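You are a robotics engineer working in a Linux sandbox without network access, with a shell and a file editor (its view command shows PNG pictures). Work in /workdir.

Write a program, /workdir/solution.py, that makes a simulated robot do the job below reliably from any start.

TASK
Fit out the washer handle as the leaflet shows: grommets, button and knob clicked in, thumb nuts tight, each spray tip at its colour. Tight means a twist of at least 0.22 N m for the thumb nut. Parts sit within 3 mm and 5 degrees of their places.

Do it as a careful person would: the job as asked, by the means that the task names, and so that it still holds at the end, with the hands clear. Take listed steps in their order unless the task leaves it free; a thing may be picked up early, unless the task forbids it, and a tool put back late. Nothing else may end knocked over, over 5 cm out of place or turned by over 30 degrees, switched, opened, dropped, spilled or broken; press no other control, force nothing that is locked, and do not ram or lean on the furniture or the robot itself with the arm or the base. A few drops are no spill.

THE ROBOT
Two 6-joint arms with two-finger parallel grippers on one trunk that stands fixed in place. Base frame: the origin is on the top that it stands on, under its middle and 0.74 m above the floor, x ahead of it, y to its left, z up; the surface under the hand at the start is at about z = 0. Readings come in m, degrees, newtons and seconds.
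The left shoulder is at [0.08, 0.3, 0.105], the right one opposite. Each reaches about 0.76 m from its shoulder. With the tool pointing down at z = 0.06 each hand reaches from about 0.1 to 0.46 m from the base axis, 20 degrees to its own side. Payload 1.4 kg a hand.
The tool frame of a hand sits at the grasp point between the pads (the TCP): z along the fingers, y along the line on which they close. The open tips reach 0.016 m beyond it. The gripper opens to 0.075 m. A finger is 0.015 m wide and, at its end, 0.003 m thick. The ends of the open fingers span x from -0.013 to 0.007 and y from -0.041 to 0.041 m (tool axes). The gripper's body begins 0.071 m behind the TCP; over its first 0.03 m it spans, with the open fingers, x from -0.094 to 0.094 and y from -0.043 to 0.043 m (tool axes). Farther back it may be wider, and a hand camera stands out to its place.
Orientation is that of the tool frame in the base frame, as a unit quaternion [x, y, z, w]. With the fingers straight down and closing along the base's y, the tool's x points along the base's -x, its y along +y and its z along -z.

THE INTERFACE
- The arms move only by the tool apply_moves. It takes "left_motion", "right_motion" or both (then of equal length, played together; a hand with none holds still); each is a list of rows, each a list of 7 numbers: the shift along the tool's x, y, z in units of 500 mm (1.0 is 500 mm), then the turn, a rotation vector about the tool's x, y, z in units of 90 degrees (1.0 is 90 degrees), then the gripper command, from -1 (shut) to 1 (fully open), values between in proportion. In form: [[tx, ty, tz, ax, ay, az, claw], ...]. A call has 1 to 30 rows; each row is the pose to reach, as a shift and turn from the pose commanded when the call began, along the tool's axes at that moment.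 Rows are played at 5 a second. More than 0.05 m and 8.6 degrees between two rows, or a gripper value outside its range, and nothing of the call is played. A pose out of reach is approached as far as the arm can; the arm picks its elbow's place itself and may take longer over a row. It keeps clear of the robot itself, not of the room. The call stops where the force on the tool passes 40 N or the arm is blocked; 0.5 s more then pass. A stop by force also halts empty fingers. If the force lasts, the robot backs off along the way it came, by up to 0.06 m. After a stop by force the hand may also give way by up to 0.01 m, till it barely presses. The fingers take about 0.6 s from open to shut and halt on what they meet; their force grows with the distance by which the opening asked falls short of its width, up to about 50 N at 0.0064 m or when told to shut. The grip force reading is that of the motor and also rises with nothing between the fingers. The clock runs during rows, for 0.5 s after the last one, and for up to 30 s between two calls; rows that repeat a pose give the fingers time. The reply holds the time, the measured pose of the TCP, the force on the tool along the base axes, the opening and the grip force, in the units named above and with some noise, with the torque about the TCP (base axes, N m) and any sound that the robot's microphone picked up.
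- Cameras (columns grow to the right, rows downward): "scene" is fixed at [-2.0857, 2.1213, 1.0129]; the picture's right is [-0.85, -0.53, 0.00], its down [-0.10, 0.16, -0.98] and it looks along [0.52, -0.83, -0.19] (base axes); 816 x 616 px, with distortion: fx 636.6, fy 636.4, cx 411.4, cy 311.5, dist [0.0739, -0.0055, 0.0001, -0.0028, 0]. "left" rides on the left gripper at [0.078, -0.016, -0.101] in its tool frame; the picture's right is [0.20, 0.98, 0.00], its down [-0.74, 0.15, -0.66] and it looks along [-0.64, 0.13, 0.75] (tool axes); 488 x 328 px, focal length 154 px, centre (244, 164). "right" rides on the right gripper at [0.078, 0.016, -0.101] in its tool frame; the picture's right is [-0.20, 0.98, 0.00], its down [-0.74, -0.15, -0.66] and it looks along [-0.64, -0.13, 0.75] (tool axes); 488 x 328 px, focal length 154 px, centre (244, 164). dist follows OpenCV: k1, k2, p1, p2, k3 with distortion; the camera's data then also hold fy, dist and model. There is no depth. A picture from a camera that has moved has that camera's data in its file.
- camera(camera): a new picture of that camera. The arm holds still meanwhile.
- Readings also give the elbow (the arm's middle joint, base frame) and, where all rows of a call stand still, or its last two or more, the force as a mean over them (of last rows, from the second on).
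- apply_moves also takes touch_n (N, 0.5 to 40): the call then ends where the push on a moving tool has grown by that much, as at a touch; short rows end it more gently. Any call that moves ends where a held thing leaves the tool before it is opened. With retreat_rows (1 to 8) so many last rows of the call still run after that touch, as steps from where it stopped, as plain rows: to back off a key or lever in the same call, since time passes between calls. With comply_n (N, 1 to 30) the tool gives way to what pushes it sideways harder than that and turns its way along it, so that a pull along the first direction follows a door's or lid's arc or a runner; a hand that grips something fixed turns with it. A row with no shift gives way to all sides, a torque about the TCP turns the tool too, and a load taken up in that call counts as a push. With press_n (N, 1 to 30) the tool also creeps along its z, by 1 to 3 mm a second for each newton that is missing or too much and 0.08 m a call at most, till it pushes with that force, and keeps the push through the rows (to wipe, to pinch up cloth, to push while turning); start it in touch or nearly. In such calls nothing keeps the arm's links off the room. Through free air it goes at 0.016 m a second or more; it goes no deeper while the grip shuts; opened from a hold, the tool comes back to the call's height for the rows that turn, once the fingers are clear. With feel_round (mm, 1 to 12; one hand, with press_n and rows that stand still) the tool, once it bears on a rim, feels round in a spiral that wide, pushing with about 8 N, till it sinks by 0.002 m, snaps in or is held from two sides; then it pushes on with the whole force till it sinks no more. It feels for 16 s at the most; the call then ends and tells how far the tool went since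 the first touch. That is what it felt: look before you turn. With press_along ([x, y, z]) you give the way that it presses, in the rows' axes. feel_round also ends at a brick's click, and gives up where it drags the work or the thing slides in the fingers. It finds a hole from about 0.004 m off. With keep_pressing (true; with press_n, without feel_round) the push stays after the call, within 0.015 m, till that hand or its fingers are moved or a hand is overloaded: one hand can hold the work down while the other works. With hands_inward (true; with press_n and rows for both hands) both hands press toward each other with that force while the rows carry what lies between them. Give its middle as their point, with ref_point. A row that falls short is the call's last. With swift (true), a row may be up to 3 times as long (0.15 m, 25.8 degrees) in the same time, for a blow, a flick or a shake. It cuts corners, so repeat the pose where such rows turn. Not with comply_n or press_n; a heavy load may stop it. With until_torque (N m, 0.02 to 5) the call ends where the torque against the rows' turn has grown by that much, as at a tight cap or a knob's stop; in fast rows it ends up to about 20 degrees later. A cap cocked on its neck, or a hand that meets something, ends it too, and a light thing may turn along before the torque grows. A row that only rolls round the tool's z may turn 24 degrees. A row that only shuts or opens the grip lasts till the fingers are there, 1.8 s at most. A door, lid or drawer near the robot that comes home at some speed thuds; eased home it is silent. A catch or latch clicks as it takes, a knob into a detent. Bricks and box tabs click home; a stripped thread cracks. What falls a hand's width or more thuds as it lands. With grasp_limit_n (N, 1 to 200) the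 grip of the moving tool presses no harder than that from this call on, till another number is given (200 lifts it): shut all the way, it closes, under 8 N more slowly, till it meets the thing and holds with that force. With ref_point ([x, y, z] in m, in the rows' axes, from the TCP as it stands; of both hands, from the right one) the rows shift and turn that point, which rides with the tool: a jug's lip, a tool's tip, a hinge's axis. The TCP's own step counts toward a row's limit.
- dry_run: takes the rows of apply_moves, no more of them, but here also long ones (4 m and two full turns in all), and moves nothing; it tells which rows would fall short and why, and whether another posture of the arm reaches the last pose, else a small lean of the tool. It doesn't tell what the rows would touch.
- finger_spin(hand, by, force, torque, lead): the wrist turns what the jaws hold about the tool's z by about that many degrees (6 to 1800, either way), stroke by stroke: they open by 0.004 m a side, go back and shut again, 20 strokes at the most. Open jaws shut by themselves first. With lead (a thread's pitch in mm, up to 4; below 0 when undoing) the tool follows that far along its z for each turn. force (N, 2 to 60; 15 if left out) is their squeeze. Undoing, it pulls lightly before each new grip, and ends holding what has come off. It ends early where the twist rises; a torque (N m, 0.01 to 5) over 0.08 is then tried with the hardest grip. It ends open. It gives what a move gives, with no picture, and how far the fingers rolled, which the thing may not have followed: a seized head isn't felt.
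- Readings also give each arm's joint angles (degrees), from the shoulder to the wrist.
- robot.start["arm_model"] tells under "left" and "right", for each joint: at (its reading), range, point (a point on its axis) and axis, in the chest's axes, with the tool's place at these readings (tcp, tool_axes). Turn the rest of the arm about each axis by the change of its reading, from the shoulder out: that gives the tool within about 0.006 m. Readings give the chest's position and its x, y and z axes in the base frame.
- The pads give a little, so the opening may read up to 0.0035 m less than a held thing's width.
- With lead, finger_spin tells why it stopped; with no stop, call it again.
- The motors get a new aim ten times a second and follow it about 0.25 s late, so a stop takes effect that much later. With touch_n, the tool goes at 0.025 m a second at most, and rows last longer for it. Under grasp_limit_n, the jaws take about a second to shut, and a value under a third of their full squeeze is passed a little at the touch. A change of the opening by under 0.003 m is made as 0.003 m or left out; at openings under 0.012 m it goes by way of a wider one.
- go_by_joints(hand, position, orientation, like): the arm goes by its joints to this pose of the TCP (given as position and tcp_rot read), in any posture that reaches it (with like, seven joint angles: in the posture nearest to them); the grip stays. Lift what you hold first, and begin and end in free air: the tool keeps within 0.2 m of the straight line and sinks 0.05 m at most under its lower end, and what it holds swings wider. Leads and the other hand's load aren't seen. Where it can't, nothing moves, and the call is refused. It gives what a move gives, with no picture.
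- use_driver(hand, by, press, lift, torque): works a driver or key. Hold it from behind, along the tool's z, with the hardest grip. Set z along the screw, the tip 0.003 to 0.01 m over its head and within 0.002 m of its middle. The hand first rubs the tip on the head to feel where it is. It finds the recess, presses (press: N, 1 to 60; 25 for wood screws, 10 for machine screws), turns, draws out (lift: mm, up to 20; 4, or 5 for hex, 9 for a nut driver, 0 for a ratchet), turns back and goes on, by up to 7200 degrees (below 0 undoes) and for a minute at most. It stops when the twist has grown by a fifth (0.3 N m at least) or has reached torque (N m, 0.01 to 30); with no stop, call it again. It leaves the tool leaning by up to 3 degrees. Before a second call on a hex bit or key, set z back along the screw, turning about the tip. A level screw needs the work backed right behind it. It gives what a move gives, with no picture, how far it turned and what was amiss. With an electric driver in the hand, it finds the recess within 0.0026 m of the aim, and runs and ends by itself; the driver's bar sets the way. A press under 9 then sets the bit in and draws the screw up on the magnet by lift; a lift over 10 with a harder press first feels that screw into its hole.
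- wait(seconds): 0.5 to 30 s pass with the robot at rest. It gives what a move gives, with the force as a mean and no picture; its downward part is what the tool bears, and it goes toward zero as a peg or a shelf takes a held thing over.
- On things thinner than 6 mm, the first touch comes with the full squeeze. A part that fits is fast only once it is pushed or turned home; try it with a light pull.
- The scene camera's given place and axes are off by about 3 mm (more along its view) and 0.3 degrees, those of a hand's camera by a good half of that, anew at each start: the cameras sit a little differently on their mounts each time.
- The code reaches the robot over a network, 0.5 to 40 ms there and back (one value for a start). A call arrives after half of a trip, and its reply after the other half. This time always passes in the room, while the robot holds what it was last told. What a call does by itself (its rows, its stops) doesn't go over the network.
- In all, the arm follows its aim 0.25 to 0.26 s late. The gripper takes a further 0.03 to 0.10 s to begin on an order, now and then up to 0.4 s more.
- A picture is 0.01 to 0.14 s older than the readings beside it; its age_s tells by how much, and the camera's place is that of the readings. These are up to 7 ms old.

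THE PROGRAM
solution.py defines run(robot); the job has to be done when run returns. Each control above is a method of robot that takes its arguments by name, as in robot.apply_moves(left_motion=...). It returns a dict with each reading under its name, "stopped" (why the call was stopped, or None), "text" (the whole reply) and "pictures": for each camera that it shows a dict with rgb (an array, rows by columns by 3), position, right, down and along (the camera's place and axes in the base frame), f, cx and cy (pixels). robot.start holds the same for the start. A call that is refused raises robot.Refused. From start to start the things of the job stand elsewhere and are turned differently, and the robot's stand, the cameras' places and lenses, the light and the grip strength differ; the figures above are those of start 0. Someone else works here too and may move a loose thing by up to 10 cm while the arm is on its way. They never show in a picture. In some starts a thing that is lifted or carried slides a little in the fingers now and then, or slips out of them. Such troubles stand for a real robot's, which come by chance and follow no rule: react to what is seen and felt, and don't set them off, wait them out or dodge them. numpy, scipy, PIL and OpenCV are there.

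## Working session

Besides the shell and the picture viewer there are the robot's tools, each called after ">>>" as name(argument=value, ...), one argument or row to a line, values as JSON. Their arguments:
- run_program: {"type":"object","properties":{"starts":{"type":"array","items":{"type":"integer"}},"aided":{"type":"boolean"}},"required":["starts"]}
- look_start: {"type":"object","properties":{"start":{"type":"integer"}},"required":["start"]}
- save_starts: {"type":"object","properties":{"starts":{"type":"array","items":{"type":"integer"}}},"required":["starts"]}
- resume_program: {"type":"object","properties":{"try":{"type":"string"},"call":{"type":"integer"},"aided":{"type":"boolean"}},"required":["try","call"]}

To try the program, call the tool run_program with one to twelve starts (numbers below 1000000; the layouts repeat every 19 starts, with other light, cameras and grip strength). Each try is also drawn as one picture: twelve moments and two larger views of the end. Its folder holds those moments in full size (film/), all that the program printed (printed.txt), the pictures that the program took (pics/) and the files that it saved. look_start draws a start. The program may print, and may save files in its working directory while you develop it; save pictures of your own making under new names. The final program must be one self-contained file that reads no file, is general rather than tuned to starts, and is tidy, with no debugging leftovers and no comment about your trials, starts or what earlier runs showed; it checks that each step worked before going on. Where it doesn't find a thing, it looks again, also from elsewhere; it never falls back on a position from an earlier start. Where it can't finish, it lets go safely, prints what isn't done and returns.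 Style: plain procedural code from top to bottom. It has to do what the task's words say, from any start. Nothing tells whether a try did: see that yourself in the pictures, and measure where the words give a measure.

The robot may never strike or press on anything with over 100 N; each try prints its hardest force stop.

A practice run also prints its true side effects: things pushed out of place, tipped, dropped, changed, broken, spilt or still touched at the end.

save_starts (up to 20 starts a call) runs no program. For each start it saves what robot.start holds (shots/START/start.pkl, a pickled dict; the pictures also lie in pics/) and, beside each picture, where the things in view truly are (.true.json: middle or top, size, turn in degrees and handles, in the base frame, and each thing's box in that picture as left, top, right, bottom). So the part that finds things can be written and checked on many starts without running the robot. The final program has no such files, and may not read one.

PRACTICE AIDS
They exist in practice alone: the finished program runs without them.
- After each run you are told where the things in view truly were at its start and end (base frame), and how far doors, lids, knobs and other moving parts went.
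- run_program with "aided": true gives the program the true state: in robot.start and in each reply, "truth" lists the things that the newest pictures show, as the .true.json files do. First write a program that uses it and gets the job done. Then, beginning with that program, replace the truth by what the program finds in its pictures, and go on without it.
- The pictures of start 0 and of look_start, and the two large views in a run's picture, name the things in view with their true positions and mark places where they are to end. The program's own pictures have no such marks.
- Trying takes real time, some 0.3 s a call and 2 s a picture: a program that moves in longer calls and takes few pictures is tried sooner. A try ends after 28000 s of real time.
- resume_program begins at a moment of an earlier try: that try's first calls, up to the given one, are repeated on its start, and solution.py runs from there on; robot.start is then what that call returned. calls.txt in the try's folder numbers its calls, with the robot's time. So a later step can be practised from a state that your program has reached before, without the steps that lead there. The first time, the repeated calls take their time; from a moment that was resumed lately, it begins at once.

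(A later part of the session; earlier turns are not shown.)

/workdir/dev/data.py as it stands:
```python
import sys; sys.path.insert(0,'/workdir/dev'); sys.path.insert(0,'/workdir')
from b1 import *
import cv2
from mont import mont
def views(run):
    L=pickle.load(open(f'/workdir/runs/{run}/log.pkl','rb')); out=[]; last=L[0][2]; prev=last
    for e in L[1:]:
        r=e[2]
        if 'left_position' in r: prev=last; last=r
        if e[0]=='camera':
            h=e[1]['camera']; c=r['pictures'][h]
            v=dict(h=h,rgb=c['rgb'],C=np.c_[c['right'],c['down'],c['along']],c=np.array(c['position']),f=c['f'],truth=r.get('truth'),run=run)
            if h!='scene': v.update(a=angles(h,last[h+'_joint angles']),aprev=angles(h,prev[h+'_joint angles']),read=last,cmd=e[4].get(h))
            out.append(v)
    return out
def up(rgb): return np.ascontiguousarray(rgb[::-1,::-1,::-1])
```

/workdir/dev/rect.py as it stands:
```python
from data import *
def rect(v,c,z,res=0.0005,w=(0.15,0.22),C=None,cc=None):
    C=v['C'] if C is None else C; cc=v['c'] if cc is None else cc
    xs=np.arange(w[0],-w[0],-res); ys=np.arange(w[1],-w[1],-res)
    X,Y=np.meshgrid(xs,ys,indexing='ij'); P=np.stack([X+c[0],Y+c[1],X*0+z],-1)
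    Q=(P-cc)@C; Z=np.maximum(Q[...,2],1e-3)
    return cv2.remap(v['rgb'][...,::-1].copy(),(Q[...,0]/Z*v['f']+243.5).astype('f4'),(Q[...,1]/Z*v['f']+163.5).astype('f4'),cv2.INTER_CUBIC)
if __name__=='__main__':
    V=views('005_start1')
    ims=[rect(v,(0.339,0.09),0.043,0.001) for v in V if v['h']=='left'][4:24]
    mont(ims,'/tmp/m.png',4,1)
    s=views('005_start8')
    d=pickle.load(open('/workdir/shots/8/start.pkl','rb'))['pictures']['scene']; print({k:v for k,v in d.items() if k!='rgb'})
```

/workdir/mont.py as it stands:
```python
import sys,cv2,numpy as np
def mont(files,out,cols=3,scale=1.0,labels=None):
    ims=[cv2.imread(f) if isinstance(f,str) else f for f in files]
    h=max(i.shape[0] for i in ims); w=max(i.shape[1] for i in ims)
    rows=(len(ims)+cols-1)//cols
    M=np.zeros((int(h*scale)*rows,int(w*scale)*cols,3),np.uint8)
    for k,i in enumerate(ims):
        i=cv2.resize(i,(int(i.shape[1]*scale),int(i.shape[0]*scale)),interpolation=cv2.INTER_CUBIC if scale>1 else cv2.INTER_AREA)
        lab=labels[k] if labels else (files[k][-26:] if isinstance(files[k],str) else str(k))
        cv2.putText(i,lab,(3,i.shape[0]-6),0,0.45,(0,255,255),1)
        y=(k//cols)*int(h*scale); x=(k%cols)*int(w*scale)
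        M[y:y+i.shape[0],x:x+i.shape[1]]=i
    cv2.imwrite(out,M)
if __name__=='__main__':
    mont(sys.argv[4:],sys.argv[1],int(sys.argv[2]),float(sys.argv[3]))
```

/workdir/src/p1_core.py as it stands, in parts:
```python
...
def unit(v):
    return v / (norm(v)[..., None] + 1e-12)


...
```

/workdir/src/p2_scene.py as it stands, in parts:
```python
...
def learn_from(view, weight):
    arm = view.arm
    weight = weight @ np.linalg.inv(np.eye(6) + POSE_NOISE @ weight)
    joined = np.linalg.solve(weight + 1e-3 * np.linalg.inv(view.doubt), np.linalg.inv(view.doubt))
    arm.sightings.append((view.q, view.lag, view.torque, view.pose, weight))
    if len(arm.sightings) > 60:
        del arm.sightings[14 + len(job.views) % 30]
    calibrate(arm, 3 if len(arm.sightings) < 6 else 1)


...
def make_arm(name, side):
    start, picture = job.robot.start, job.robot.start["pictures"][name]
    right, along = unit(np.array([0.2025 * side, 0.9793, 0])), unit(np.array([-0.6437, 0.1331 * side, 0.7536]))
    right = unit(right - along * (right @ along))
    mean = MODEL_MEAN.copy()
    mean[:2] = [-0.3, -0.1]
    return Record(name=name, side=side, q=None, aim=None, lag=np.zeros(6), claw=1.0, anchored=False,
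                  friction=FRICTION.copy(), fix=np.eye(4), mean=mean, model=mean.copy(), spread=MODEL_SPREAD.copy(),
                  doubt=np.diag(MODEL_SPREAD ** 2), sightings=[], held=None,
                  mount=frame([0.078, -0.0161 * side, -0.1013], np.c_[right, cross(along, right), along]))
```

```bash
cd /workdir; cat dev/ba.py; cat dev/shp.py; cat dev/ba3.py; cat dev/e2.py; ls pics shots/1 shots/1/pics; cat shots/1/pics/000_left.true.json | head -60
```

```text
from data import *
from rect import rect
F=154.5
def proj(P,C,c):
    Q=(P-c)@C; return Q[:,:2]/np.maximum(Q[:,2:],1e-3)*F+[243.5,163.5],Q
def seg(a,b,n):
    a=np.array(a,float); b=np.array(b,float); t=(np.arange(n)+0.5)/n
    return a+t[:,None]*(b-a),np.tile((b-a)/np.linalg.norm(b-a),(n,1))
def circ(c,r,n):
    t=np.arange(n)*2*np.pi/n
    return np.array(c)+r*np.c_[np.cos(t),np.sin(t),0*t],np.c_[-np.sin(t),np.cos(t),0*t]
def box(x,y,a,b,n,m,inset=0.0,z=0):
    return [seg([x-a,y-b+inset,z],[x-a,y+b-inset,z],n),seg([x+a,y-b+inset,z],[x+a,y+b-inset,z],n),seg([x-a+inset,y-b,z],[x+a-inset,y-b,z],m),seg([x-a+inset,y+b,z],[x+a-inset,y+b,z],m)]
names='pa pb hx hr lx la lb lz sx sy sr cx cy cr rx ry rr rz'.split()
th0=np.array([0.09,0.185,0.06,0.0095,0.033,0.008,0.02,0,-0.04,0.065,0.01,-0.04,-0.065,0.0035,0.078,0.175,0.005,0.001])
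def model(th):
    pa,pb,hx,hr,lx,la,lb,lz,sx,sy,sr,cx,cy,cr,rx_,ry_,rr,rz_=th
    L=box(0,0,pa,pb,30,15,0.004)
    for i in range(5):
        L.append(circ([hx,0.1-0.05*i,0],hr,14)); L+=box(lx,0.1-0.05*i,la,lb,8,3,0.003,lz)
    L.append(circ([sx,sy,0],sr,16)); L.append(circ([cx,cy,0],cr,8))
    for a in(-1,1):
        for b in(-1,1): L.append(circ([a*rx_,b*ry_,rz_],rr,8))
    return np.vstack([l[0] for l in L]),np.vstack([l[1] for l in L])
def gripmask(V):
    m={}
    for h in('left','right'):
        A=np.array([v['rgb'].astype('f4').mean(2) for v in V if v['h']==h])
        k=(np.percentile(A,85,axis=0)<85)&(A.std(0)<22)
        k=cv2.morphologyEx(k.astype('u1'),cv2.MORPH_OPEN,np.ones((2,2)))
        n,lab=cv2.connectedComponents(k); k=lab==lab[320,244]
        m[h]=cv2.dilate(cv2.morphologyEx(k.astype('u1'),cv2.MORPH_CLOSE,np.ones((9,9))),np.ones((7,7)))
    return m
def search(img,mask,P,T,C,c,rng):
    p,Q=proj(P,C,c); p2,_=proj(P+T*1e-4,C,c); t=p2-p; t/=np.linalg.norm(t,axis=1,keepdims=True)+1e-12; n=np.c_[-t[:,1],t[:,0]]
    ok=(Q[:,2]>0.02)&(p[:,0]>3)&(p[:,0]<484)&(p[:,1]>3)&(p[:,1]<324)
    ok[ok]&=mask[p[ok,1].round().astype(int),p[ok,0].round().astype(int)]==0
    s=np.arange(-rng-1,rng+1.01,0.5)
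    g=p[:,None]+s[None,:,None]*n[:,None]
    pr=sum(cv2.remap(img,(g[...,0]+k*t[:,None,0]).astype('f4'),(g[...,1]+k*t[:,None,1]).astype('f4'),cv2.INTER_CUBIC) for k in(-0.7,0,0.7))/3
    d=np.linalg.norm(pr[:,2:]-pr[:,:-2],axis=2); s=s[1:-1]
    pk=(d[:,1:-1]>=d[:,:-2])&(d[:,1:-1]>=d[:,2:])
    sc=np.where(pk,d[:,1:-1]*np.exp(-0.5*(s[1:-1]/(rng*0.8))**2),0); j=sc.argmax(1)+1; i=np.arange(len(p))
    a,b,e=d[i,j-1],d[i,j],d[i,j+1]; off=s[j]+0.5*0.5*(a-e)/np.minimum(a-2*b+e,-1e-6)
    ok&=(sc.max(1)>0)&(b>9)
    return ok,p+n*off[:,None],n,np.minimum(b/25,1)
def jac(P,C,c,n):
    p,Q=proj(P,C,c)
    g=np.c_[n*F/Q[:,2:],-(n*Q[:,:2]).sum(1)*F/Q[:,2]**2]@C.T   # d pix / d world point
    return p,g,np.c_[-g,-np.cross(P-c,g)]
def refine(v,P,T,C,c,ranges=(6,4,3,2,1.5,1.5)):
    img=v['rgb'].astype('f4')
    for rng in ranges:
        ok,q,n,w=search(img,v['mask'],P,T,C,c,rng)
        if ok.sum()<30: return None
        for it in range(4):
            p,g,J=jac(P[ok],C,c,n[ok]); r=((q[ok]-p)*n[ok]).sum(1); W=w[ok]/(1+(r/(rng*0.25))**2)
            H=J.T@(J*W[:,None])+np.diag([3e3]*3+[3e2]*3)
            d=np.linalg.solve(H,J.T@(W*r)); c=c+d[:3]; C=Rot.from_rotvec(d[3:]).as_matrix()@C
    return C,c,ok,q,n,W,r
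def template():
    im=np.zeros((200,390,3),'u1')+60
    for i,col in enumerate([(30,30,180),(20,190,220),(50,140,40),(220,220,220),(180,70,30)]):
        x=195-100+50*i; cv2.rectangle(im,(x-20,100-41),(x+20,100-25),col,-1)
    return im[45:90,60:330]
def coarse(v,cen,Z):
    im=rect(v,cen,Z,0.001); mk=rect(dict(v,rgb=np.dstack([255-255*v['mask']]*3)),cen,Z,0.001)[...,0]>128
    im[~mk]=60; best=None
    for ang in range(-6,7):
        M=cv2.getRotationMatrix2D((220,150),ang,1); r=cv2.matchTemplate(cv2.warpAffine(im,M,(440,300))[60:190],template(),cv2.TM_CCOEFF_NORMED)
        _,s,_,loc=cv2.minMaxLoc(r)
        if best is None or s>best[0]: best=(s,ang,np.array([loc[0]+135,loc[1]+60+55,1.]),M)
    s,ang,loc,M=best; o=cv2.invertAffineTransform(M)@loc
    org=np.array([cen[0]+0.15-o[1]*0.001,cen[1]+0.22-o[0]*0.001,Z]); R=rz(-np.radians(ang))
    return s,R.T@v['C'],R.T@(v['c']-org)
if __name__=='__main__':
    V=[]
    for s in (1,0,3,8):
        W=views(f'005_start{s}'); m=gripmask(W); cen=[t for t in W[0]['truth'] if t['name']=='washer handle'][0]
        for v in W:
            v['mask']=m[v['h']]; v['cen']=cen
            sc,C,c=coarse(v,cen['centre'],0.043)
            if sc>0.55: v['Cp'],v['cp']=C,c; V.append(v)
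    print(len(V)); th=th0.copy()
    for outer in range(7):
        P,T=model(th); dP=[(model(th+np.eye(len(th))[k]*1e-6)[0]-P)/1e-6 for k in range(len(th))]
        H=np.eye(len(th))*1e4; b=np.zeros(len(th)); rs=[]
        for v in V:
            o=refine(v,P,T,v['Cp'],v['cp'],(8,6,4,3,2.5) if outer<2 else (4,3,2) if outer<4 else (2,1.5))
            v['good']=False
            if o is None: continue
            C,c,ok,q,n,W,r=o; v['Cp'],v['cp']=C,c; v['rms']=np.median(abs(r)); v['n']=(abs(r)<0.6).sum()
            if outer>2 and (v['rms']>0.3 or v['n']<100): continue
            v['good']=True; rs.append(v['rms'])
            p,g,J=jac(P[ok],C,c,n[ok]); K=np.array([(g*d[ok]).sum(1) for d in dP]).T
            A=J.T@(J*W[:,None]); B=J.T@(K*W[:,None]); X=np.linalg.solve(A,B)
            H+=K.T@(K*W[:,None])-B.T@X; b+=K.T@(W*r)-X.T@(J.T@(W*r))
        th=th+np.linalg.solve(H,b); print(len(rs),np.median(rs),{k:round(float(x)*1000,2) for k,x in zip(names,th)})
    pickle.dump((V,th),open('ba.pkl','wb'))
    ims=[]
    for v in V[::14][:12]:
        im=cv2.resize(v['rgb'][...,::-1],None,fx=2,fy=2); p,Q=proj(P,v['Cp'],v['cp'])
        for x in p[Q[:,2]>0.02]: cv2.circle(im,tuple(int(k) for k in (x*2+0.5).round()),1,(255,0,255) if v['good'] else (0,0,255),-1)
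        ims.append(im[::-1,::-1][250:].copy())
    mont(ims[:8],'/tmp/m.png',2,1)
from ba import *
def blocked(P,eye,solids,eps=0.0003):
    D=eye-P; hit=np.zeros(len(P),bool)
    for s in solids:
        if s[0]=='box':
            lo=np.array(s[1])+eps; hi=np.array(s[2])-eps
            with np.errstate(divide='ignore',invalid='ignore'):
                a=(lo-P)/D; b=(hi-P)/D
            t0=np.minimum(a,b).max(1); t1=np.maximum(a,b).min(1)
        elif s[0]=='cyl':
            _,x,y,r,z0,z1=s; q=P[:,:2]-[x,y]; d=D[:,:2]; A=(d*d).sum(1)+1e-12; Bq=(q*d).sum(1); disc=Bq*Bq-A*((q*q).sum(1)-(r-eps)**2)
            rt=np.sqrt(np.maximum(disc,0)); a=(z0+eps-P[:,2])/(D[:,2]+1e-12); b=(z1-eps-P[:,2])/(D[:,2]+1e-12)
            t0=np.maximum((-Bq-rt)/A,np.minimum(a,b)); t1=np.where(disc>0,np.minimum((-Bq+rt)/A,np.maximum(a,b)),-1)
        else: continue
        hit|=(t1>np.maximum(t0,0))&(t0<1)
    return hit
def edges(shape,eye,ref=None,gap=0.002):
    L=[]
    for s,s0 in zip(shape,ref or shape):
        if s[0]=='box':
            lo,hi=np.array(s[1]),np.array(s[2])
            for k in range(3):
                n=max(1,min(30,int((s0[2][k]-s0[1][k])/gap)))
                for i in(0,1):
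                    for j in(0,1):
                        a=lo.copy(); a[(k+1)%3]=(lo,hi)[i][(k+1)%3]; a[(k+2)%3]=(lo,hi)[j][(k+2)%3]; b=a.copy(); b[k]=hi[k]; L.append(seg(a,b,n))
        elif s[0]=='cyl':
            _,x,y,r,z0,z1=s; n=max(8,int(6.3*s0[3]/gap)); L+=[circ([x,y,z0],r,n),circ([x,y,z1],r,n)]
            d=np.hypot(eye[0]-x,eye[1]-y); az=np.arctan2(eye[1]-y,eye[0]-x)
            for sg in(-1,1):
                a=az+sg*np.arccos(min(r/d,1)); L.append(seg([x+r*np.cos(a),y+r*np.sin(a),z0],[x+r*np.cos(a),y+r*np.sin(a),z1],max(1,int((s0[5]-s0[4])/gap))))
        elif s[0]=='rim': L.append(circ([s[1],s[2],s[4]],s[3],max(8,int(6.3*s0[3]/gap))))
        elif s[0]=='line': L.append(seg(s[1],s[2],s[3]))
    return np.vstack([l[0] for l in L]),np.vstack([l[1] for l in L])
def draw(v,P,C,c,k=2,col=(255,0,255),im=None):
    if im is None: im=cv2.resize(np.ascontiguousarray(v['rgb'][...,::-1]),None,fx=k,fy=k,interpolation=cv2.INTER_CUBIC)
    p,Q=proj(P,C,c)
    for x in p[Q[:,2]>0.01]:
        x=((x+0.5)*k-0.5).round().astype(int)
        if 0<=x[0]<im.shape[1] and 0<=x[1]<im.shape[0]: im[x[1]:x[1]+1+k//4,x[0]:x[0]+1+k//4]=col
    return im
from shp import *
V=pickle.load(open('ba2.pkl','rb')); thp=pickle.load(open('ba.pkl','rb'))[1]
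thp[:]=[0.09,0.19,0.06,0.00945,0.0334,0.00785,0.0204,0.0005,-0.04,0.065,0.0102,-0.04,-0.065,0.0033,0.0765,0.180,0.0034,0.0014]
PP,PT=model(thp); PP,PT=PP[:-32],PT[:-32]
par=dict(bx0=-0.137,bx1=0.175,by0=-0.424,by1=0.426,bz=-0.031,kx0=-0.125,kx1=0.165,ky=-0.34,kw=0.014,kz=-0.011,hr=0.0055,hx=-0.105,sx=-0.062,sy=0.155,sr=0.003,sz=0.024,px=-0.032,py=0.155,pr=0.003,pz=0.011,nx=-0.04,nr=0.003,nz=0.011,vx=0.078,vy=0.178,vr=0.004,vz=0.001)
names=list(par); th=np.array(list(par.values()))
def shape(th):
    g=dict(zip(names,th)); globals().update(g)
    S=[('line',(bx0,by0,bz),(bx0,by1,bz),60),('line',(bx1,by0,bz),(bx1,by1,bz),60),('line',(bx0,by0,bz),(bx1,by0,bz),30),('line',(bx0,by1,bz),(bx1,by1,bz),30),('box',(kx0,ky-kw,bz),(kx1,ky+kw,kz))]
    S+=[('rim',hx+0.05*i,ky,hr,kz) for i in range(5)]
    for s in(-1,1): S+=[('cyl',sx,s*sy,sr,0,sz),('cyl',px,s*py,pr,0,pz),('rim',vx,s*vy,vr,vz),('rim',-vx,s*vy,vr,vz)]
    return S+[('cyl',nx,0,nr,0,nz)]
occ=[('box',(-0.09,-0.19,-0.004),(0.09,0.19,0)),('box',(-0.12,-0.207,-0.031),(0.167,0.207,-0.005))]
ref=shape(th)
for outer in range(8):
    sh=shape(th); shs=[shape(th+np.eye(len(th))[k]*1e-6) for k in range(len(th))]
    H=np.eye(len(th))*1e4; b=np.zeros(len(th)); rs=[]
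    for v in V[::2]:
        c0,C0=v.setdefault('c0',v['cp']),v.setdefault('C0',v['Cp']); C,c=v['Cp'],v['cp']
        P,T=edges(sh,c,ref); vis=~blocked(P,c,sh+occ); dP=[np.vstack([PP*0,(edges(s,c,ref)[0]-P)[vis]/1e-6]) for s in shs]; P=np.vstack([PP,P[vis]]); T=np.vstack([PT,T[vis]])
        rng=4 if outer<3 else 2.5 if outer<5 else 1.5
        ok,q,n,w=search(v['rgb'].astype('f4'),v['mask'],P,T,C,c,rng)
        if ok.sum()<30: continue
        for it in range(3):
            p,g,J=jac(P[ok],C,c,n[ok]); r=((q[ok]-p)*n[ok]).sum(1); W=w[ok]/(1+(r/(rng*0.25))**2)
            Pr=np.diag([1/0.001**2]*3+[1/0.004**2]*3); e=np.r_[c0-c,Rot.from_matrix(C0@C.T).as_rotvec()]
            A=J.T@(J*W[:,None])+Pr; d=np.linalg.solve(A,J.T@(W*r)+Pr@e); c=c+d[:3]; C=Rot.from_rotvec(d[3:]).as_matrix()@C
        v['Cp'],v['cp']=C,c; v['P']=P; rs.append(np.median(abs(r)))
        K=np.array([(g*d[ok]).sum(1) for d in dP]).T; B=J.T@(K*W[:,None]); X=np.linalg.solve(A,B)
        H+=K.T@(K*W[:,None])-B.T@X; b+=K.T@(W*r)-X.T@(J.T@(W*r)+Pr@e)
    th=th+np.linalg.solve(H,b)
    if outer>3: print(len(rs),np.median(rs).round(3),' '.join('%s=%.1f'%(k,x*1e3) for k,x in zip(names,th)))
mont([draw(v,v['P'],v['Cp'],v['cp'],3)[::-1,::-1][400:].copy() for v in (V[26],V[6],V[40])],'/tmp/m.png',1,1)
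import sys; sys.path.insert(0,'/workdir/dev')
from b1 import *
def run(robot):
    init(robot); t0=time.time()
    rng=np.random.default_rng(int(abs(robot.start['pictures']['scene']['position'][0])*1e4))
    try:
        c=np.array(truth('washer handle')[0]['centre'])
        for h in ('left','right'): anchor(h,np.array([0.36,0.3*SIDE[h],0.15]),ori(0,5))
        for h in ('left','right'):
            o='left' if h=='right' else 'right'
            s=SIDE[h]
            goto(o,[0.25,-0.5*s,0.16],ori(-40*s,10))
            # board survey
            for x,y,yaw in [(0.32,0.38,0),(0.2,0.38,0),(0.1,0.40,0.0),(0.36,0.28,0)]:
                p=np.array([x,c[1]+s*y,0.15]); az=np.degrees(np.arctan2(p[1]-0.3*s,max(p[0]-0.06,0.1)))
                if np.hypot(p[0]-0.06,p[1]-0.3*s)<0.14: continue
                R=ori(az/2,8)
                if margin(h,p,R)>1:
                    goto(h,p,R,hold=2); snap(h)
            n=0
            while n<22:
                p=c+[rng.uniform(-0.15,0.07),rng.uniform(-0.2,0.2),0]; p[2]=rng.uniform(0.10,0.16)
                az=np.degrees(np.arctan2(p[1]-0.3*s,p[0]-0.06))
                R=ori(az+rng.uniform(-70,70),rng.uniform(-15,30),rng.uniform(-10,10))
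                look=p+R@[0.078,0,-0.101]; d=R@[-0.35,0,0.93]; look=look+d*(0.04-look[2])/d[2]
                if abs(look[0]-c[0]+0.02)>0.09 or abs(look[1]-c[1])>0.16 or margin(h,p,R)<3 or np.hypot(p[0]-0.06,p[1]-0.3*s)<0.16: continue
                n+=1
                r=goto(h,p,R,hold=2); snap(h)
                if r['stopped']: print(r['text']); anchor(h,p,R)
            goto(h,[0.3,0.3*s,0.16],ori(0,10))
    finally:
        dump(); print('real',time.time()-t0)
pics:

shots/1:
pics
start.pkl

shots/1/pics:
000_left.json
000_left.png
000_left.true.json
000_right.json
000_right.png
000_right.true.json
000_scene.json
000_scene.png
000_scene.true.json
{"time_s": 0.0, "things": [{"name": "washer handle", "centre": [0.339, 0.09, 0.037], "size": [0.414, 0.287, 0.061], "yaw": -90.0, "tilt": 0, "foot_top_z": [0.006, 0.067], "box": [0, 0, 259, 158]}, {"name": "spray tip", "centre": [0.325, -0.296, 0.029], "size": [0.021, 0.021, 0.034], "yaw": -104.0, "tilt": 0, "foot_top_z": [0.012, 0.046]}, {"name": "spray tip", "centre": [0.408, -0.229, 0.033], "size": [0.021, 0.021, 0.034], "yaw": 10.0, "tilt": 3, "foot_top_z": [0.015, 0.05]}, {"name": "spray tip", "centre": [0.131, -0.238, 0.017], "size": [0.021, 0.021, 0.034], "yaw": 179.0, "tilt": 0, "foot_top_z": [0.0, 0.034]}, {"name": "spray tip", "centre": [0.36, -0.25, 0.033], "size": [0.021, 0.021, 0.034], "yaw": -90.0, "tilt": 0, "foot_top_z": [0.016, 0.05]}, {"name": "spray tip", "centre": [0.262, -0.229, 0.033], "size": [0.021, 0.021, 0.034], "yaw": -50.0, "tilt": 2, "foot_top_z": [0.015, 0.05]}, {"name": "hose hook", "centre": [0.152, 0.416, 0.035], "size": [0.032, 0.102, 0.055], "yaw": 71.0, "tilt": 16, "foot_top_z": [-0.006, 0.076]}, {"name": "gun holder", "centre": [0.383, 0.35, 0.038], "size": [0.044, 0.082, 0.052], "yaw":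 -90.0, "tilt": 0, "foot_top_z": [0.012, 0.064], "box": [264, 69, 315, 156]}, {"name": "tip cleaner", "centre": [0.393, -0.295, 0.033], "size": [0.015, 0.015, 0.042], "yaw": 14.0, "tilt": 0, "foot_top_z": [0.012, 0.054]}, {"name": "grommet", "centre": [0.219, -0.145, 0.02], "size": [0.027, 0.027, 0.015], "yaw": -176.0, "tilt": 0, "foot_top_z": [0.012, 0.027]}, {"name": "grommet", "centre": [0.308, -0.211, 0.02], "size": [0.027, 0.027, 0.015], "yaw": -176.0, "tilt": 0, "foot_top_z": [0.012, 0.027]}, {"name": "grommet", "centre": [0.335, -0.17, 0.02], "size": [0.027, 0.027, 0.015], "yaw": -90.0, "tilt": 0, "foot_top_z": [0.012, 0.027]}, {"name": "grommet", "centre": [0.395, -0.17, 0.02], "size": [0.027, 0.027, 0.015], "yaw": -90.0, "tilt": 0, "foot_top_z": [0.012, 0.027]}, {"name": "grommet", "centre": [0.438, -0.173, 0.02], "size": [0.027, 0.027, 0.015], "yaw": -15.0, "tilt": 0, "foot_top_z": [0.012, 0.027]}, {"name": "thumb nut", "centre": [0.26, 0.511, 0.021], "size": [0.034, 0.034, 0.018], "yaw": 60.0, "tilt": 0, "foot_top_z": [0.012, 0.03], "box": [484, 10, 488, 26]}, {"name": "thumb nut", "centre": [0.301, 0.44, 0.021], "size": [0.034, 0.034, 0.018], "yaw": -27.0, "tilt": 0, "foot_top_z": [0.012, 0.03], "box": [383, 21, 432, 66]}]}
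```

View /workdir/start0/pics/000_left.png

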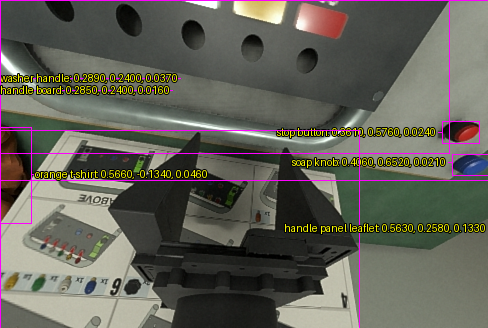

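```bash
cd /workdir/dev; cat > /tmp/a.py <<'E'
from data import *
V=views('005_start1')
print(len(V),[ (i,v['h']) for i,v in enumerate(V)][:60])
mont([up(V[i]['rgb']) for i in (0,1,2,3,26,27)],'/tmp/m.png',2,1.6)
E
python /tmp/a.py 2>&1 | tail -3 || true; PYTHONPATH=/workdir/dev python /tmp/a.py | tail -1
```

```text
  File "/tmp/a.py", line 1, in <module>
    from data import *
ModuleNotFoundError: No module named 'data'Traceback (most recent call last):
  File "/tmp/a.py", line 1, in <module>
    from data import *
  File "/workdir/dev/data.py", line 3, in <module>
    import cv2
ModuleNotFoundError: No module named 'cv2'
```

View /tmp/m.png

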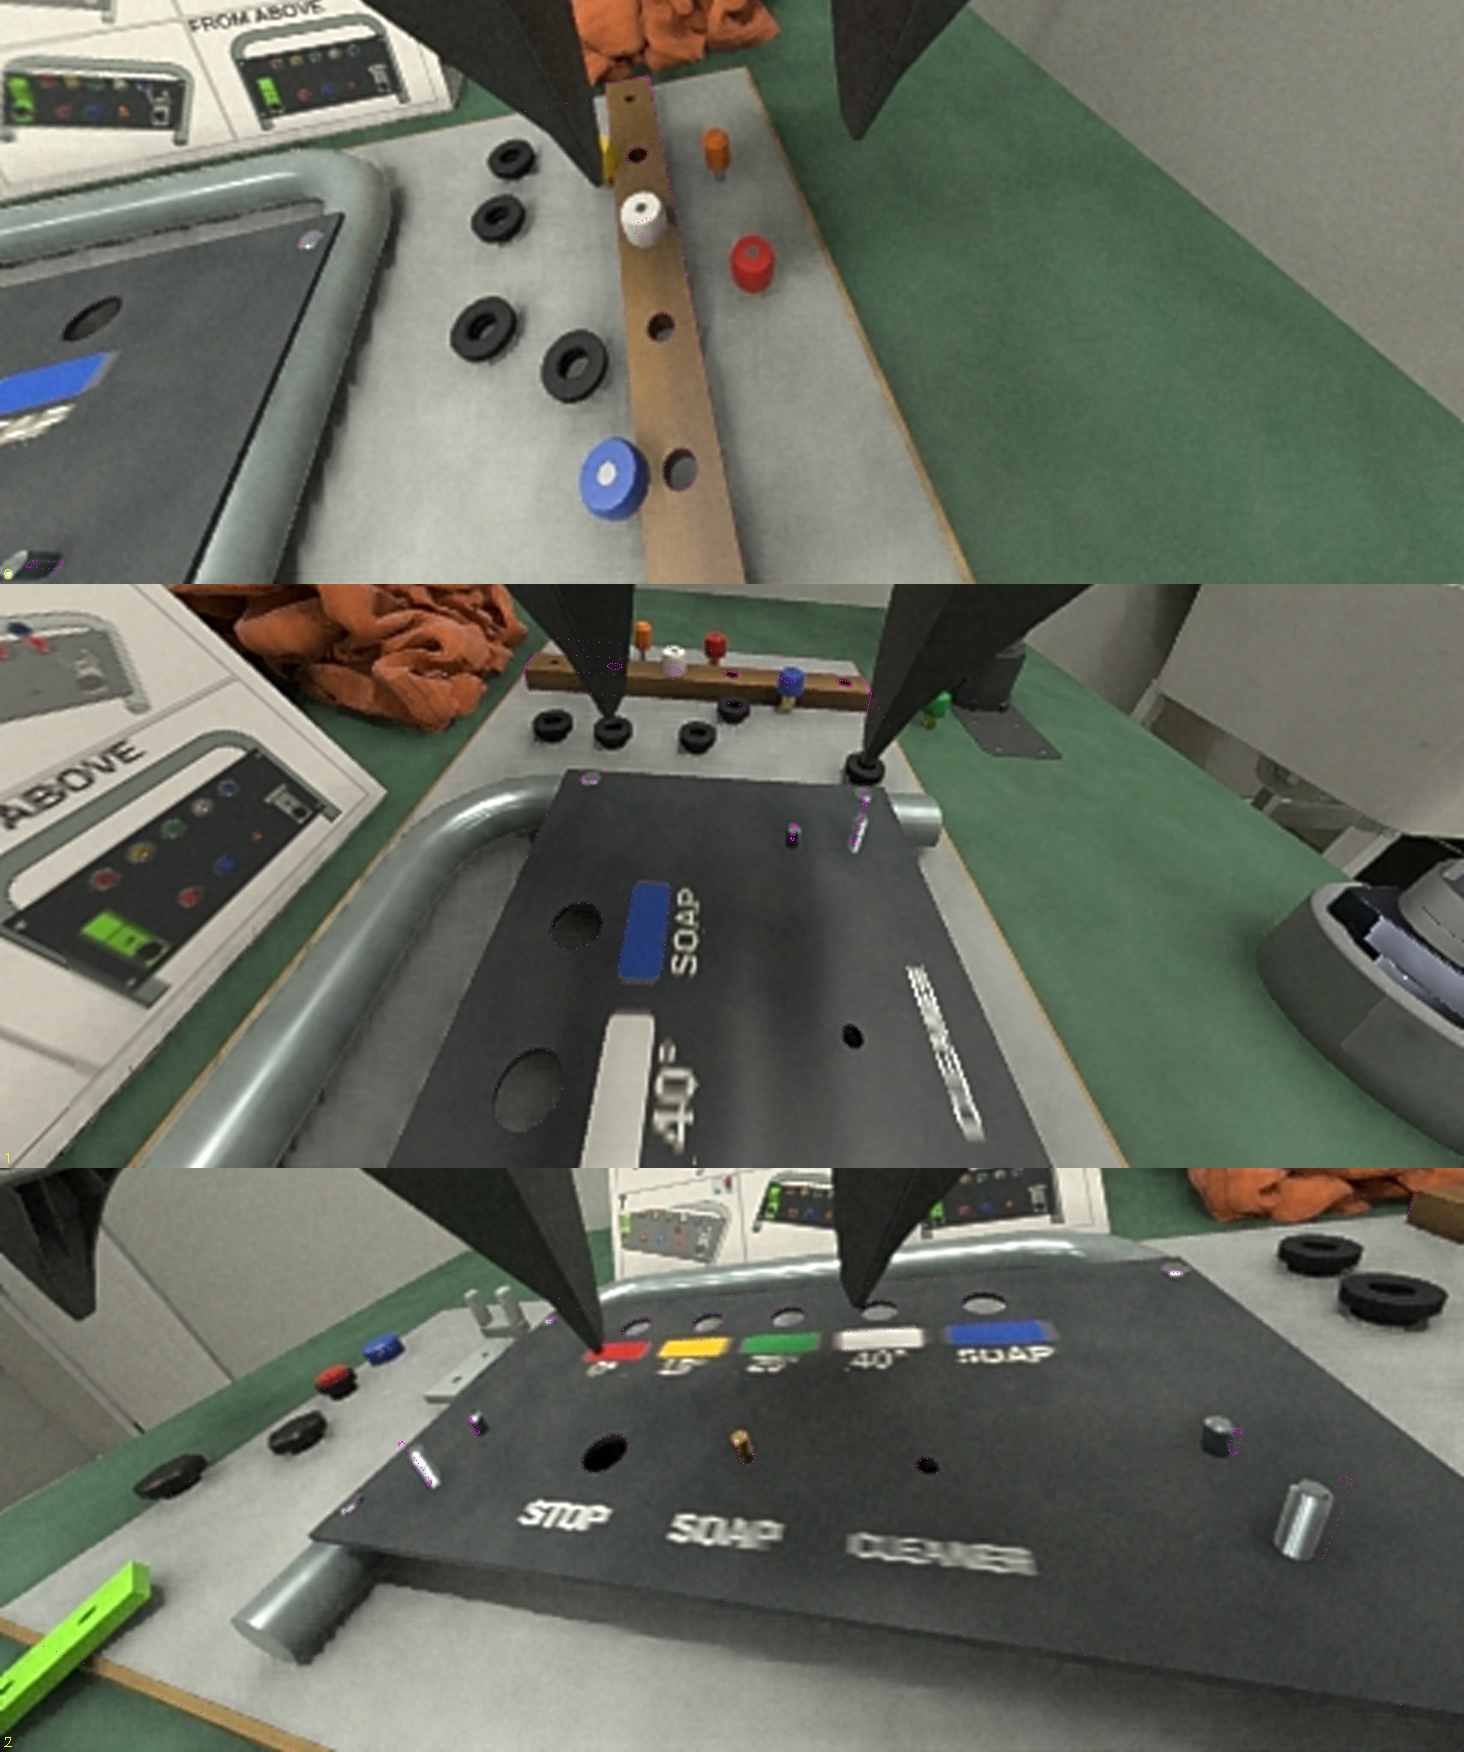

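```bash
cd /workdir/dev; cat > t1.py <<'E'
from data import *
import glob
ims=[]
for s in range(19):
    st=pickle.load(open(f'/workdir/shots/{s}/start.pkl','rb'))
    ims.append(up(st['pictures']['right' if s%2 else 'left']['rgb']))
mont(ims,'/tmp/m.png',5,0.62,[str(i) for i in range(19)])
A=[np.median([pickle.load(open(f'/workdir/shots/{s}/start.pkl','rb'))['pictures'][h]['rgb'] for s in range(19)],0).astype('u1')[...,::-1] for h in('left','right')]
A=[cv2.convertScaleAbs(a,alpha=1.8) for a in A]
for a in A:
    for x in range(0,488,20): a[:,x,2]=np.maximum(a[:,x,2],140 if x%100 else 255)
    for y in range(0,328,20): a[y,:,2]=np.maximum(a[y,:,2],140 if y%100 else 255)
mont([a[100:,60:420] for a in A],'/tmp/m2.png',2,2.2)
E
python t1.py
```

```text
(no output)
```

View /tmp/m.png

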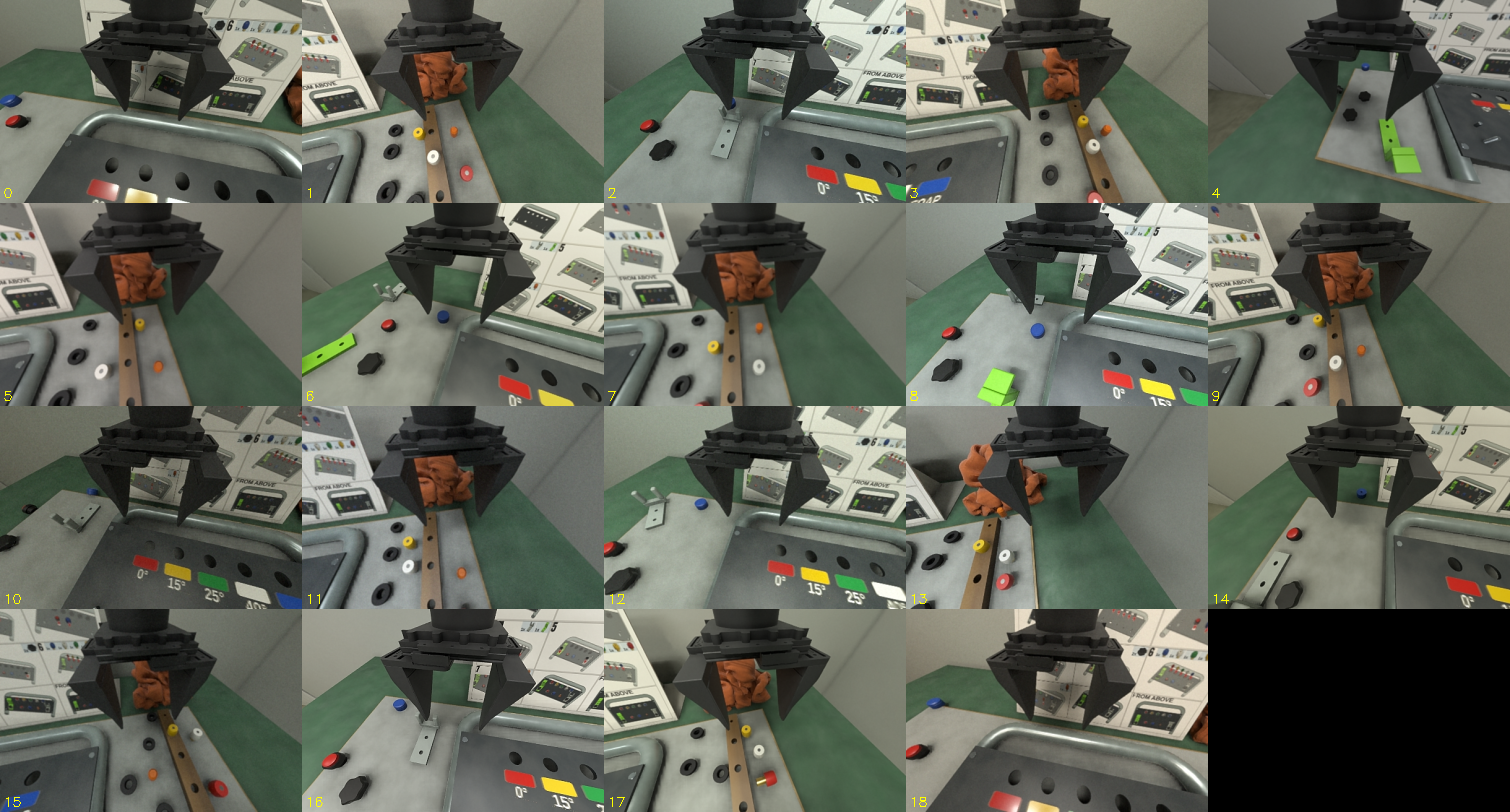

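View /tmp/m2.png

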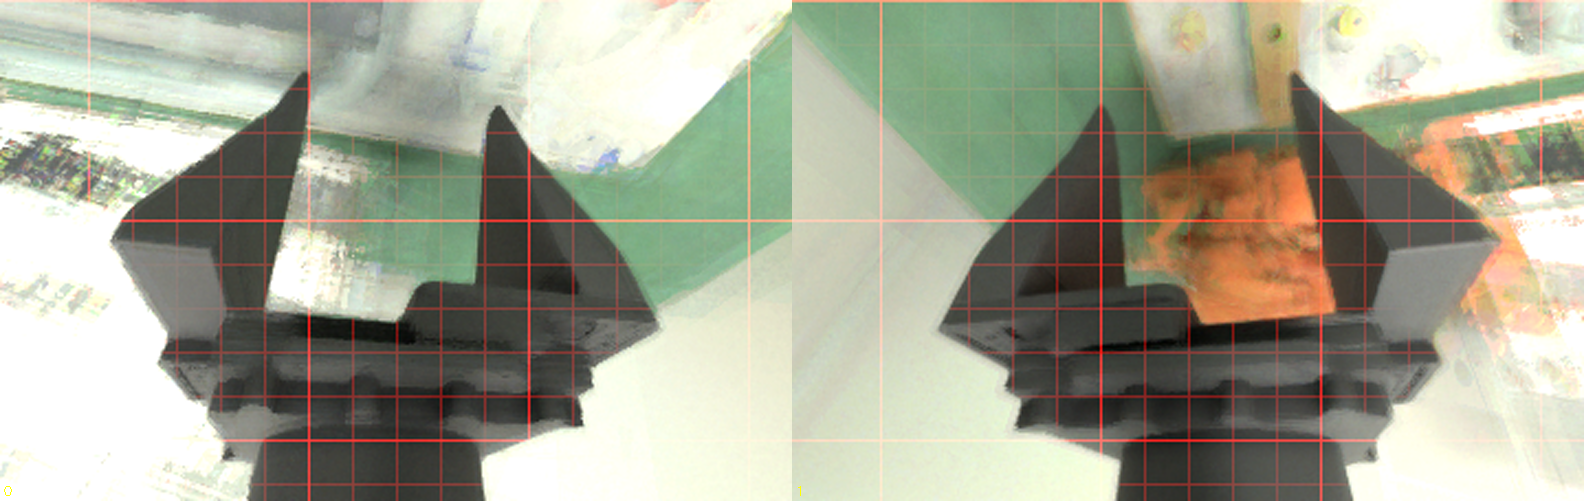

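```bash
cd /workdir; df -h . | tail -1; du -sh runs/*; ls runs/005_start1 runs/005_start1/pics | head -24; python - <<'E'
import re
s=open('src/p2_scene.py').read()
s=s.replace("    joined = np.linalg.solve(weight + 1e-3 * np.linalg.inv(view.doubt), np.linalg.inv(view.doubt))\n","")
s=s.replace("""    start, picture = job.robot.start, job.robot.start["pictures"][name]\n""","")
s=s.replace("unit(np.array([0.2025 * side, 0.9793, 0])), unit(np.array([-0.6437, 0.1331 * side, 0.7536]))","unit(np.array([0.2028 * side, 0.9792, 0])), unit(np.array([-0.643, 0.1332 * side, 0.7541]))")
open('src/p2_scene.py','w').write(s)
E
python - <<'E'
import pickle,numpy as np
for s in range(19):
    st=pickle.load(open(f'/workdir/shots/{s}/start.pkl','rb'))
    print(s,np.round(st['left_position'],2),np.round(st['left_tcp_rot'],2),np.round(st['right_position'],2),np.round(st['right_tcp_rot'],2),st['pictures']['left']['f'],st['pictures']['left']['cx'],st['pictures']['left']['rgb'].shape, [k for k in st['pictures']['left']] if s==0 else '')
E
```

```text
/dev/vda        252G  1.8G   80G   3% /
1.2M	runs/002_start1
7.5M	runs/003_start1
17M	runs/004_start1
42M	runs/005_start0
44M	runs/005_start1
43M	runs/005_start3
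44M	runs/005_start8
8.5M	runs/006_start1
runs/005_start1:
calls.txt
film
film.png
log.pkl
pics
printed.txt
solution.py

runs/005_start1/pics:
000_left.json
000_left.png
000_right.json
000_right.png
000_scene.json
000_scene.png
006_left.json
006_left.png
008_left.json
008_left.png
010_left.json
010_left.png
013_left.json
013_left.png
0 [0.4  0.29 0.1 ] [-0.  1. -0. -0.] [ 0.4  -0.3   0.12] [ 0.    1.    0.   -0.01] 154.5 244.0 (328, 488, 3) ['position', 'right', 'down', 'along', 'f', 'cx', 'cy', 'age_s', 'rgb']
1 [0.4  0.29 0.11] [-0.    1.   -0.01 -0.  ] [ 0.4  -0.3   0.12] [-0.01  1.    0.01 -0.01] 154.5 244.0 (328, 488, 3) 
2 [0.4  0.29 0.11] [-0.  1. -0. -0.] [ 0.4  -0.29  0.12] [ 0.    1.    0.01 -0.01] 154.5 244.0 (328, 488, 3) 
3 [0.4  0.29 0.11] [-0.    1.   -0.01 -0.01] [ 0.4  -0.29  0.12] [ 0.    1.    0.   -0.01] 154.5 244.0 (328, 488, 3) 
4 [0.24 0.5  0.11] [-0.01  1.    0.   -0.01] [ 0.4  -0.3   0.12] [ 0.    1.    0.   -0.01] 154.5 244.0 (328, 488, 3) 
5 [0.4  0.29 0.11] [-0.    1.   -0.   -0.01] [ 0.4  -0.3   0.12] [ 0.    1.    0.   -0.01] 154.5 244.0 (328, 488, 3) 
6 [0.4  0.29 0.12] [-0.    1.   -0.   -0.01] [ 0.4  -0.29  0.12] [ 0.    1.    0.01 -0.01] 154.5 244.0 (328, 488, 3) 
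7 [0.4  0.29 0.11] [-0.    1.   -0.01 -0.  ] [ 0.4  -0.3   0.12] [ 0.    1.    0.   -0.01] 154.5 244.0 (328, 488, 3) 
8 [0.4  0.3  0.12] [-0.  1. -0. -0.] [ 0.4  -0.29  0.12] [ 0.    1.    0.   -0.01] 154.5 244.0 (328, 488, 3) 
9 [0.4  0.29 0.11] [-0.    1.   -0.01 -0.01] [ 0.4  -0.3   0.12] [ 0.    1.    0.   -0.01] 154.5 244.0 (328, 488, 3) 
10 [0.4  0.29 0.12] [-0.    1.   -0.01 -0.  ] [ 0.4  -0.29  0.12] [ 0.    1.    0.   -0.01] 154.5 244.0 (328, 488, 3) 
11 [0.4  0.29 0.12] [-0.    1.   -0.01 -0.01] [ 0.4  -0.29  0.13] [ 0.  1.  0. -0.] 154.5 244.0 (328, 488, 3) 
12 [0.4  0.29 0.11] [-0.  1. -0. -0.] [ 0.4  -0.29  0.12] [ 0.    1.    0.01 -0.01] 154.5 244.0 (328, 488, 3) 
13 [0.4  0.29 0.11] [-0.  1. -0. -0.] [ 0.4  -0.3   0.12] [ 0.    1.    0.   -0.01] 154.5 244.0 (328, 488, 3) 
14 [0.4  0.29 0.11] [-0.    1.   -0.01 -0.01] [ 0.4  -0.29  0.12] [ 0.    1.    0.   -0.01] 154.5 244.0 (328, 488, 3) 
15 [0.4  0.29 0.11] [-0.  1. -0. -0.] [ 0.4  -0.3   0.12] [ 0.    1.    0.   -0.01] 154.5 244.0 (328, 488, 3) 
16 [0.4  0.29 0.11] [-0.  1. -0. -0.] [ 0.4  -0.3   0.12] [ 0.    1.    0.   -0.01] 154.5 244.0 (328, 488, 3) 
17 [0.4  0.29 0.11] [-0.    1.   -0.01 -0.01] [ 0.4  -0.29  0.12] [-0.    1.    0.01 -0.01] 154.5 244.0 (328, 488, 3) 
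18 [0.4  0.29 0.11] [-0.    1.   -0.01 -0.  ] [ 0.4  -0.3   0.12] [ 0.    1.    0.   -0.01] 154.5 244.0 (328, 488, 3) 
```

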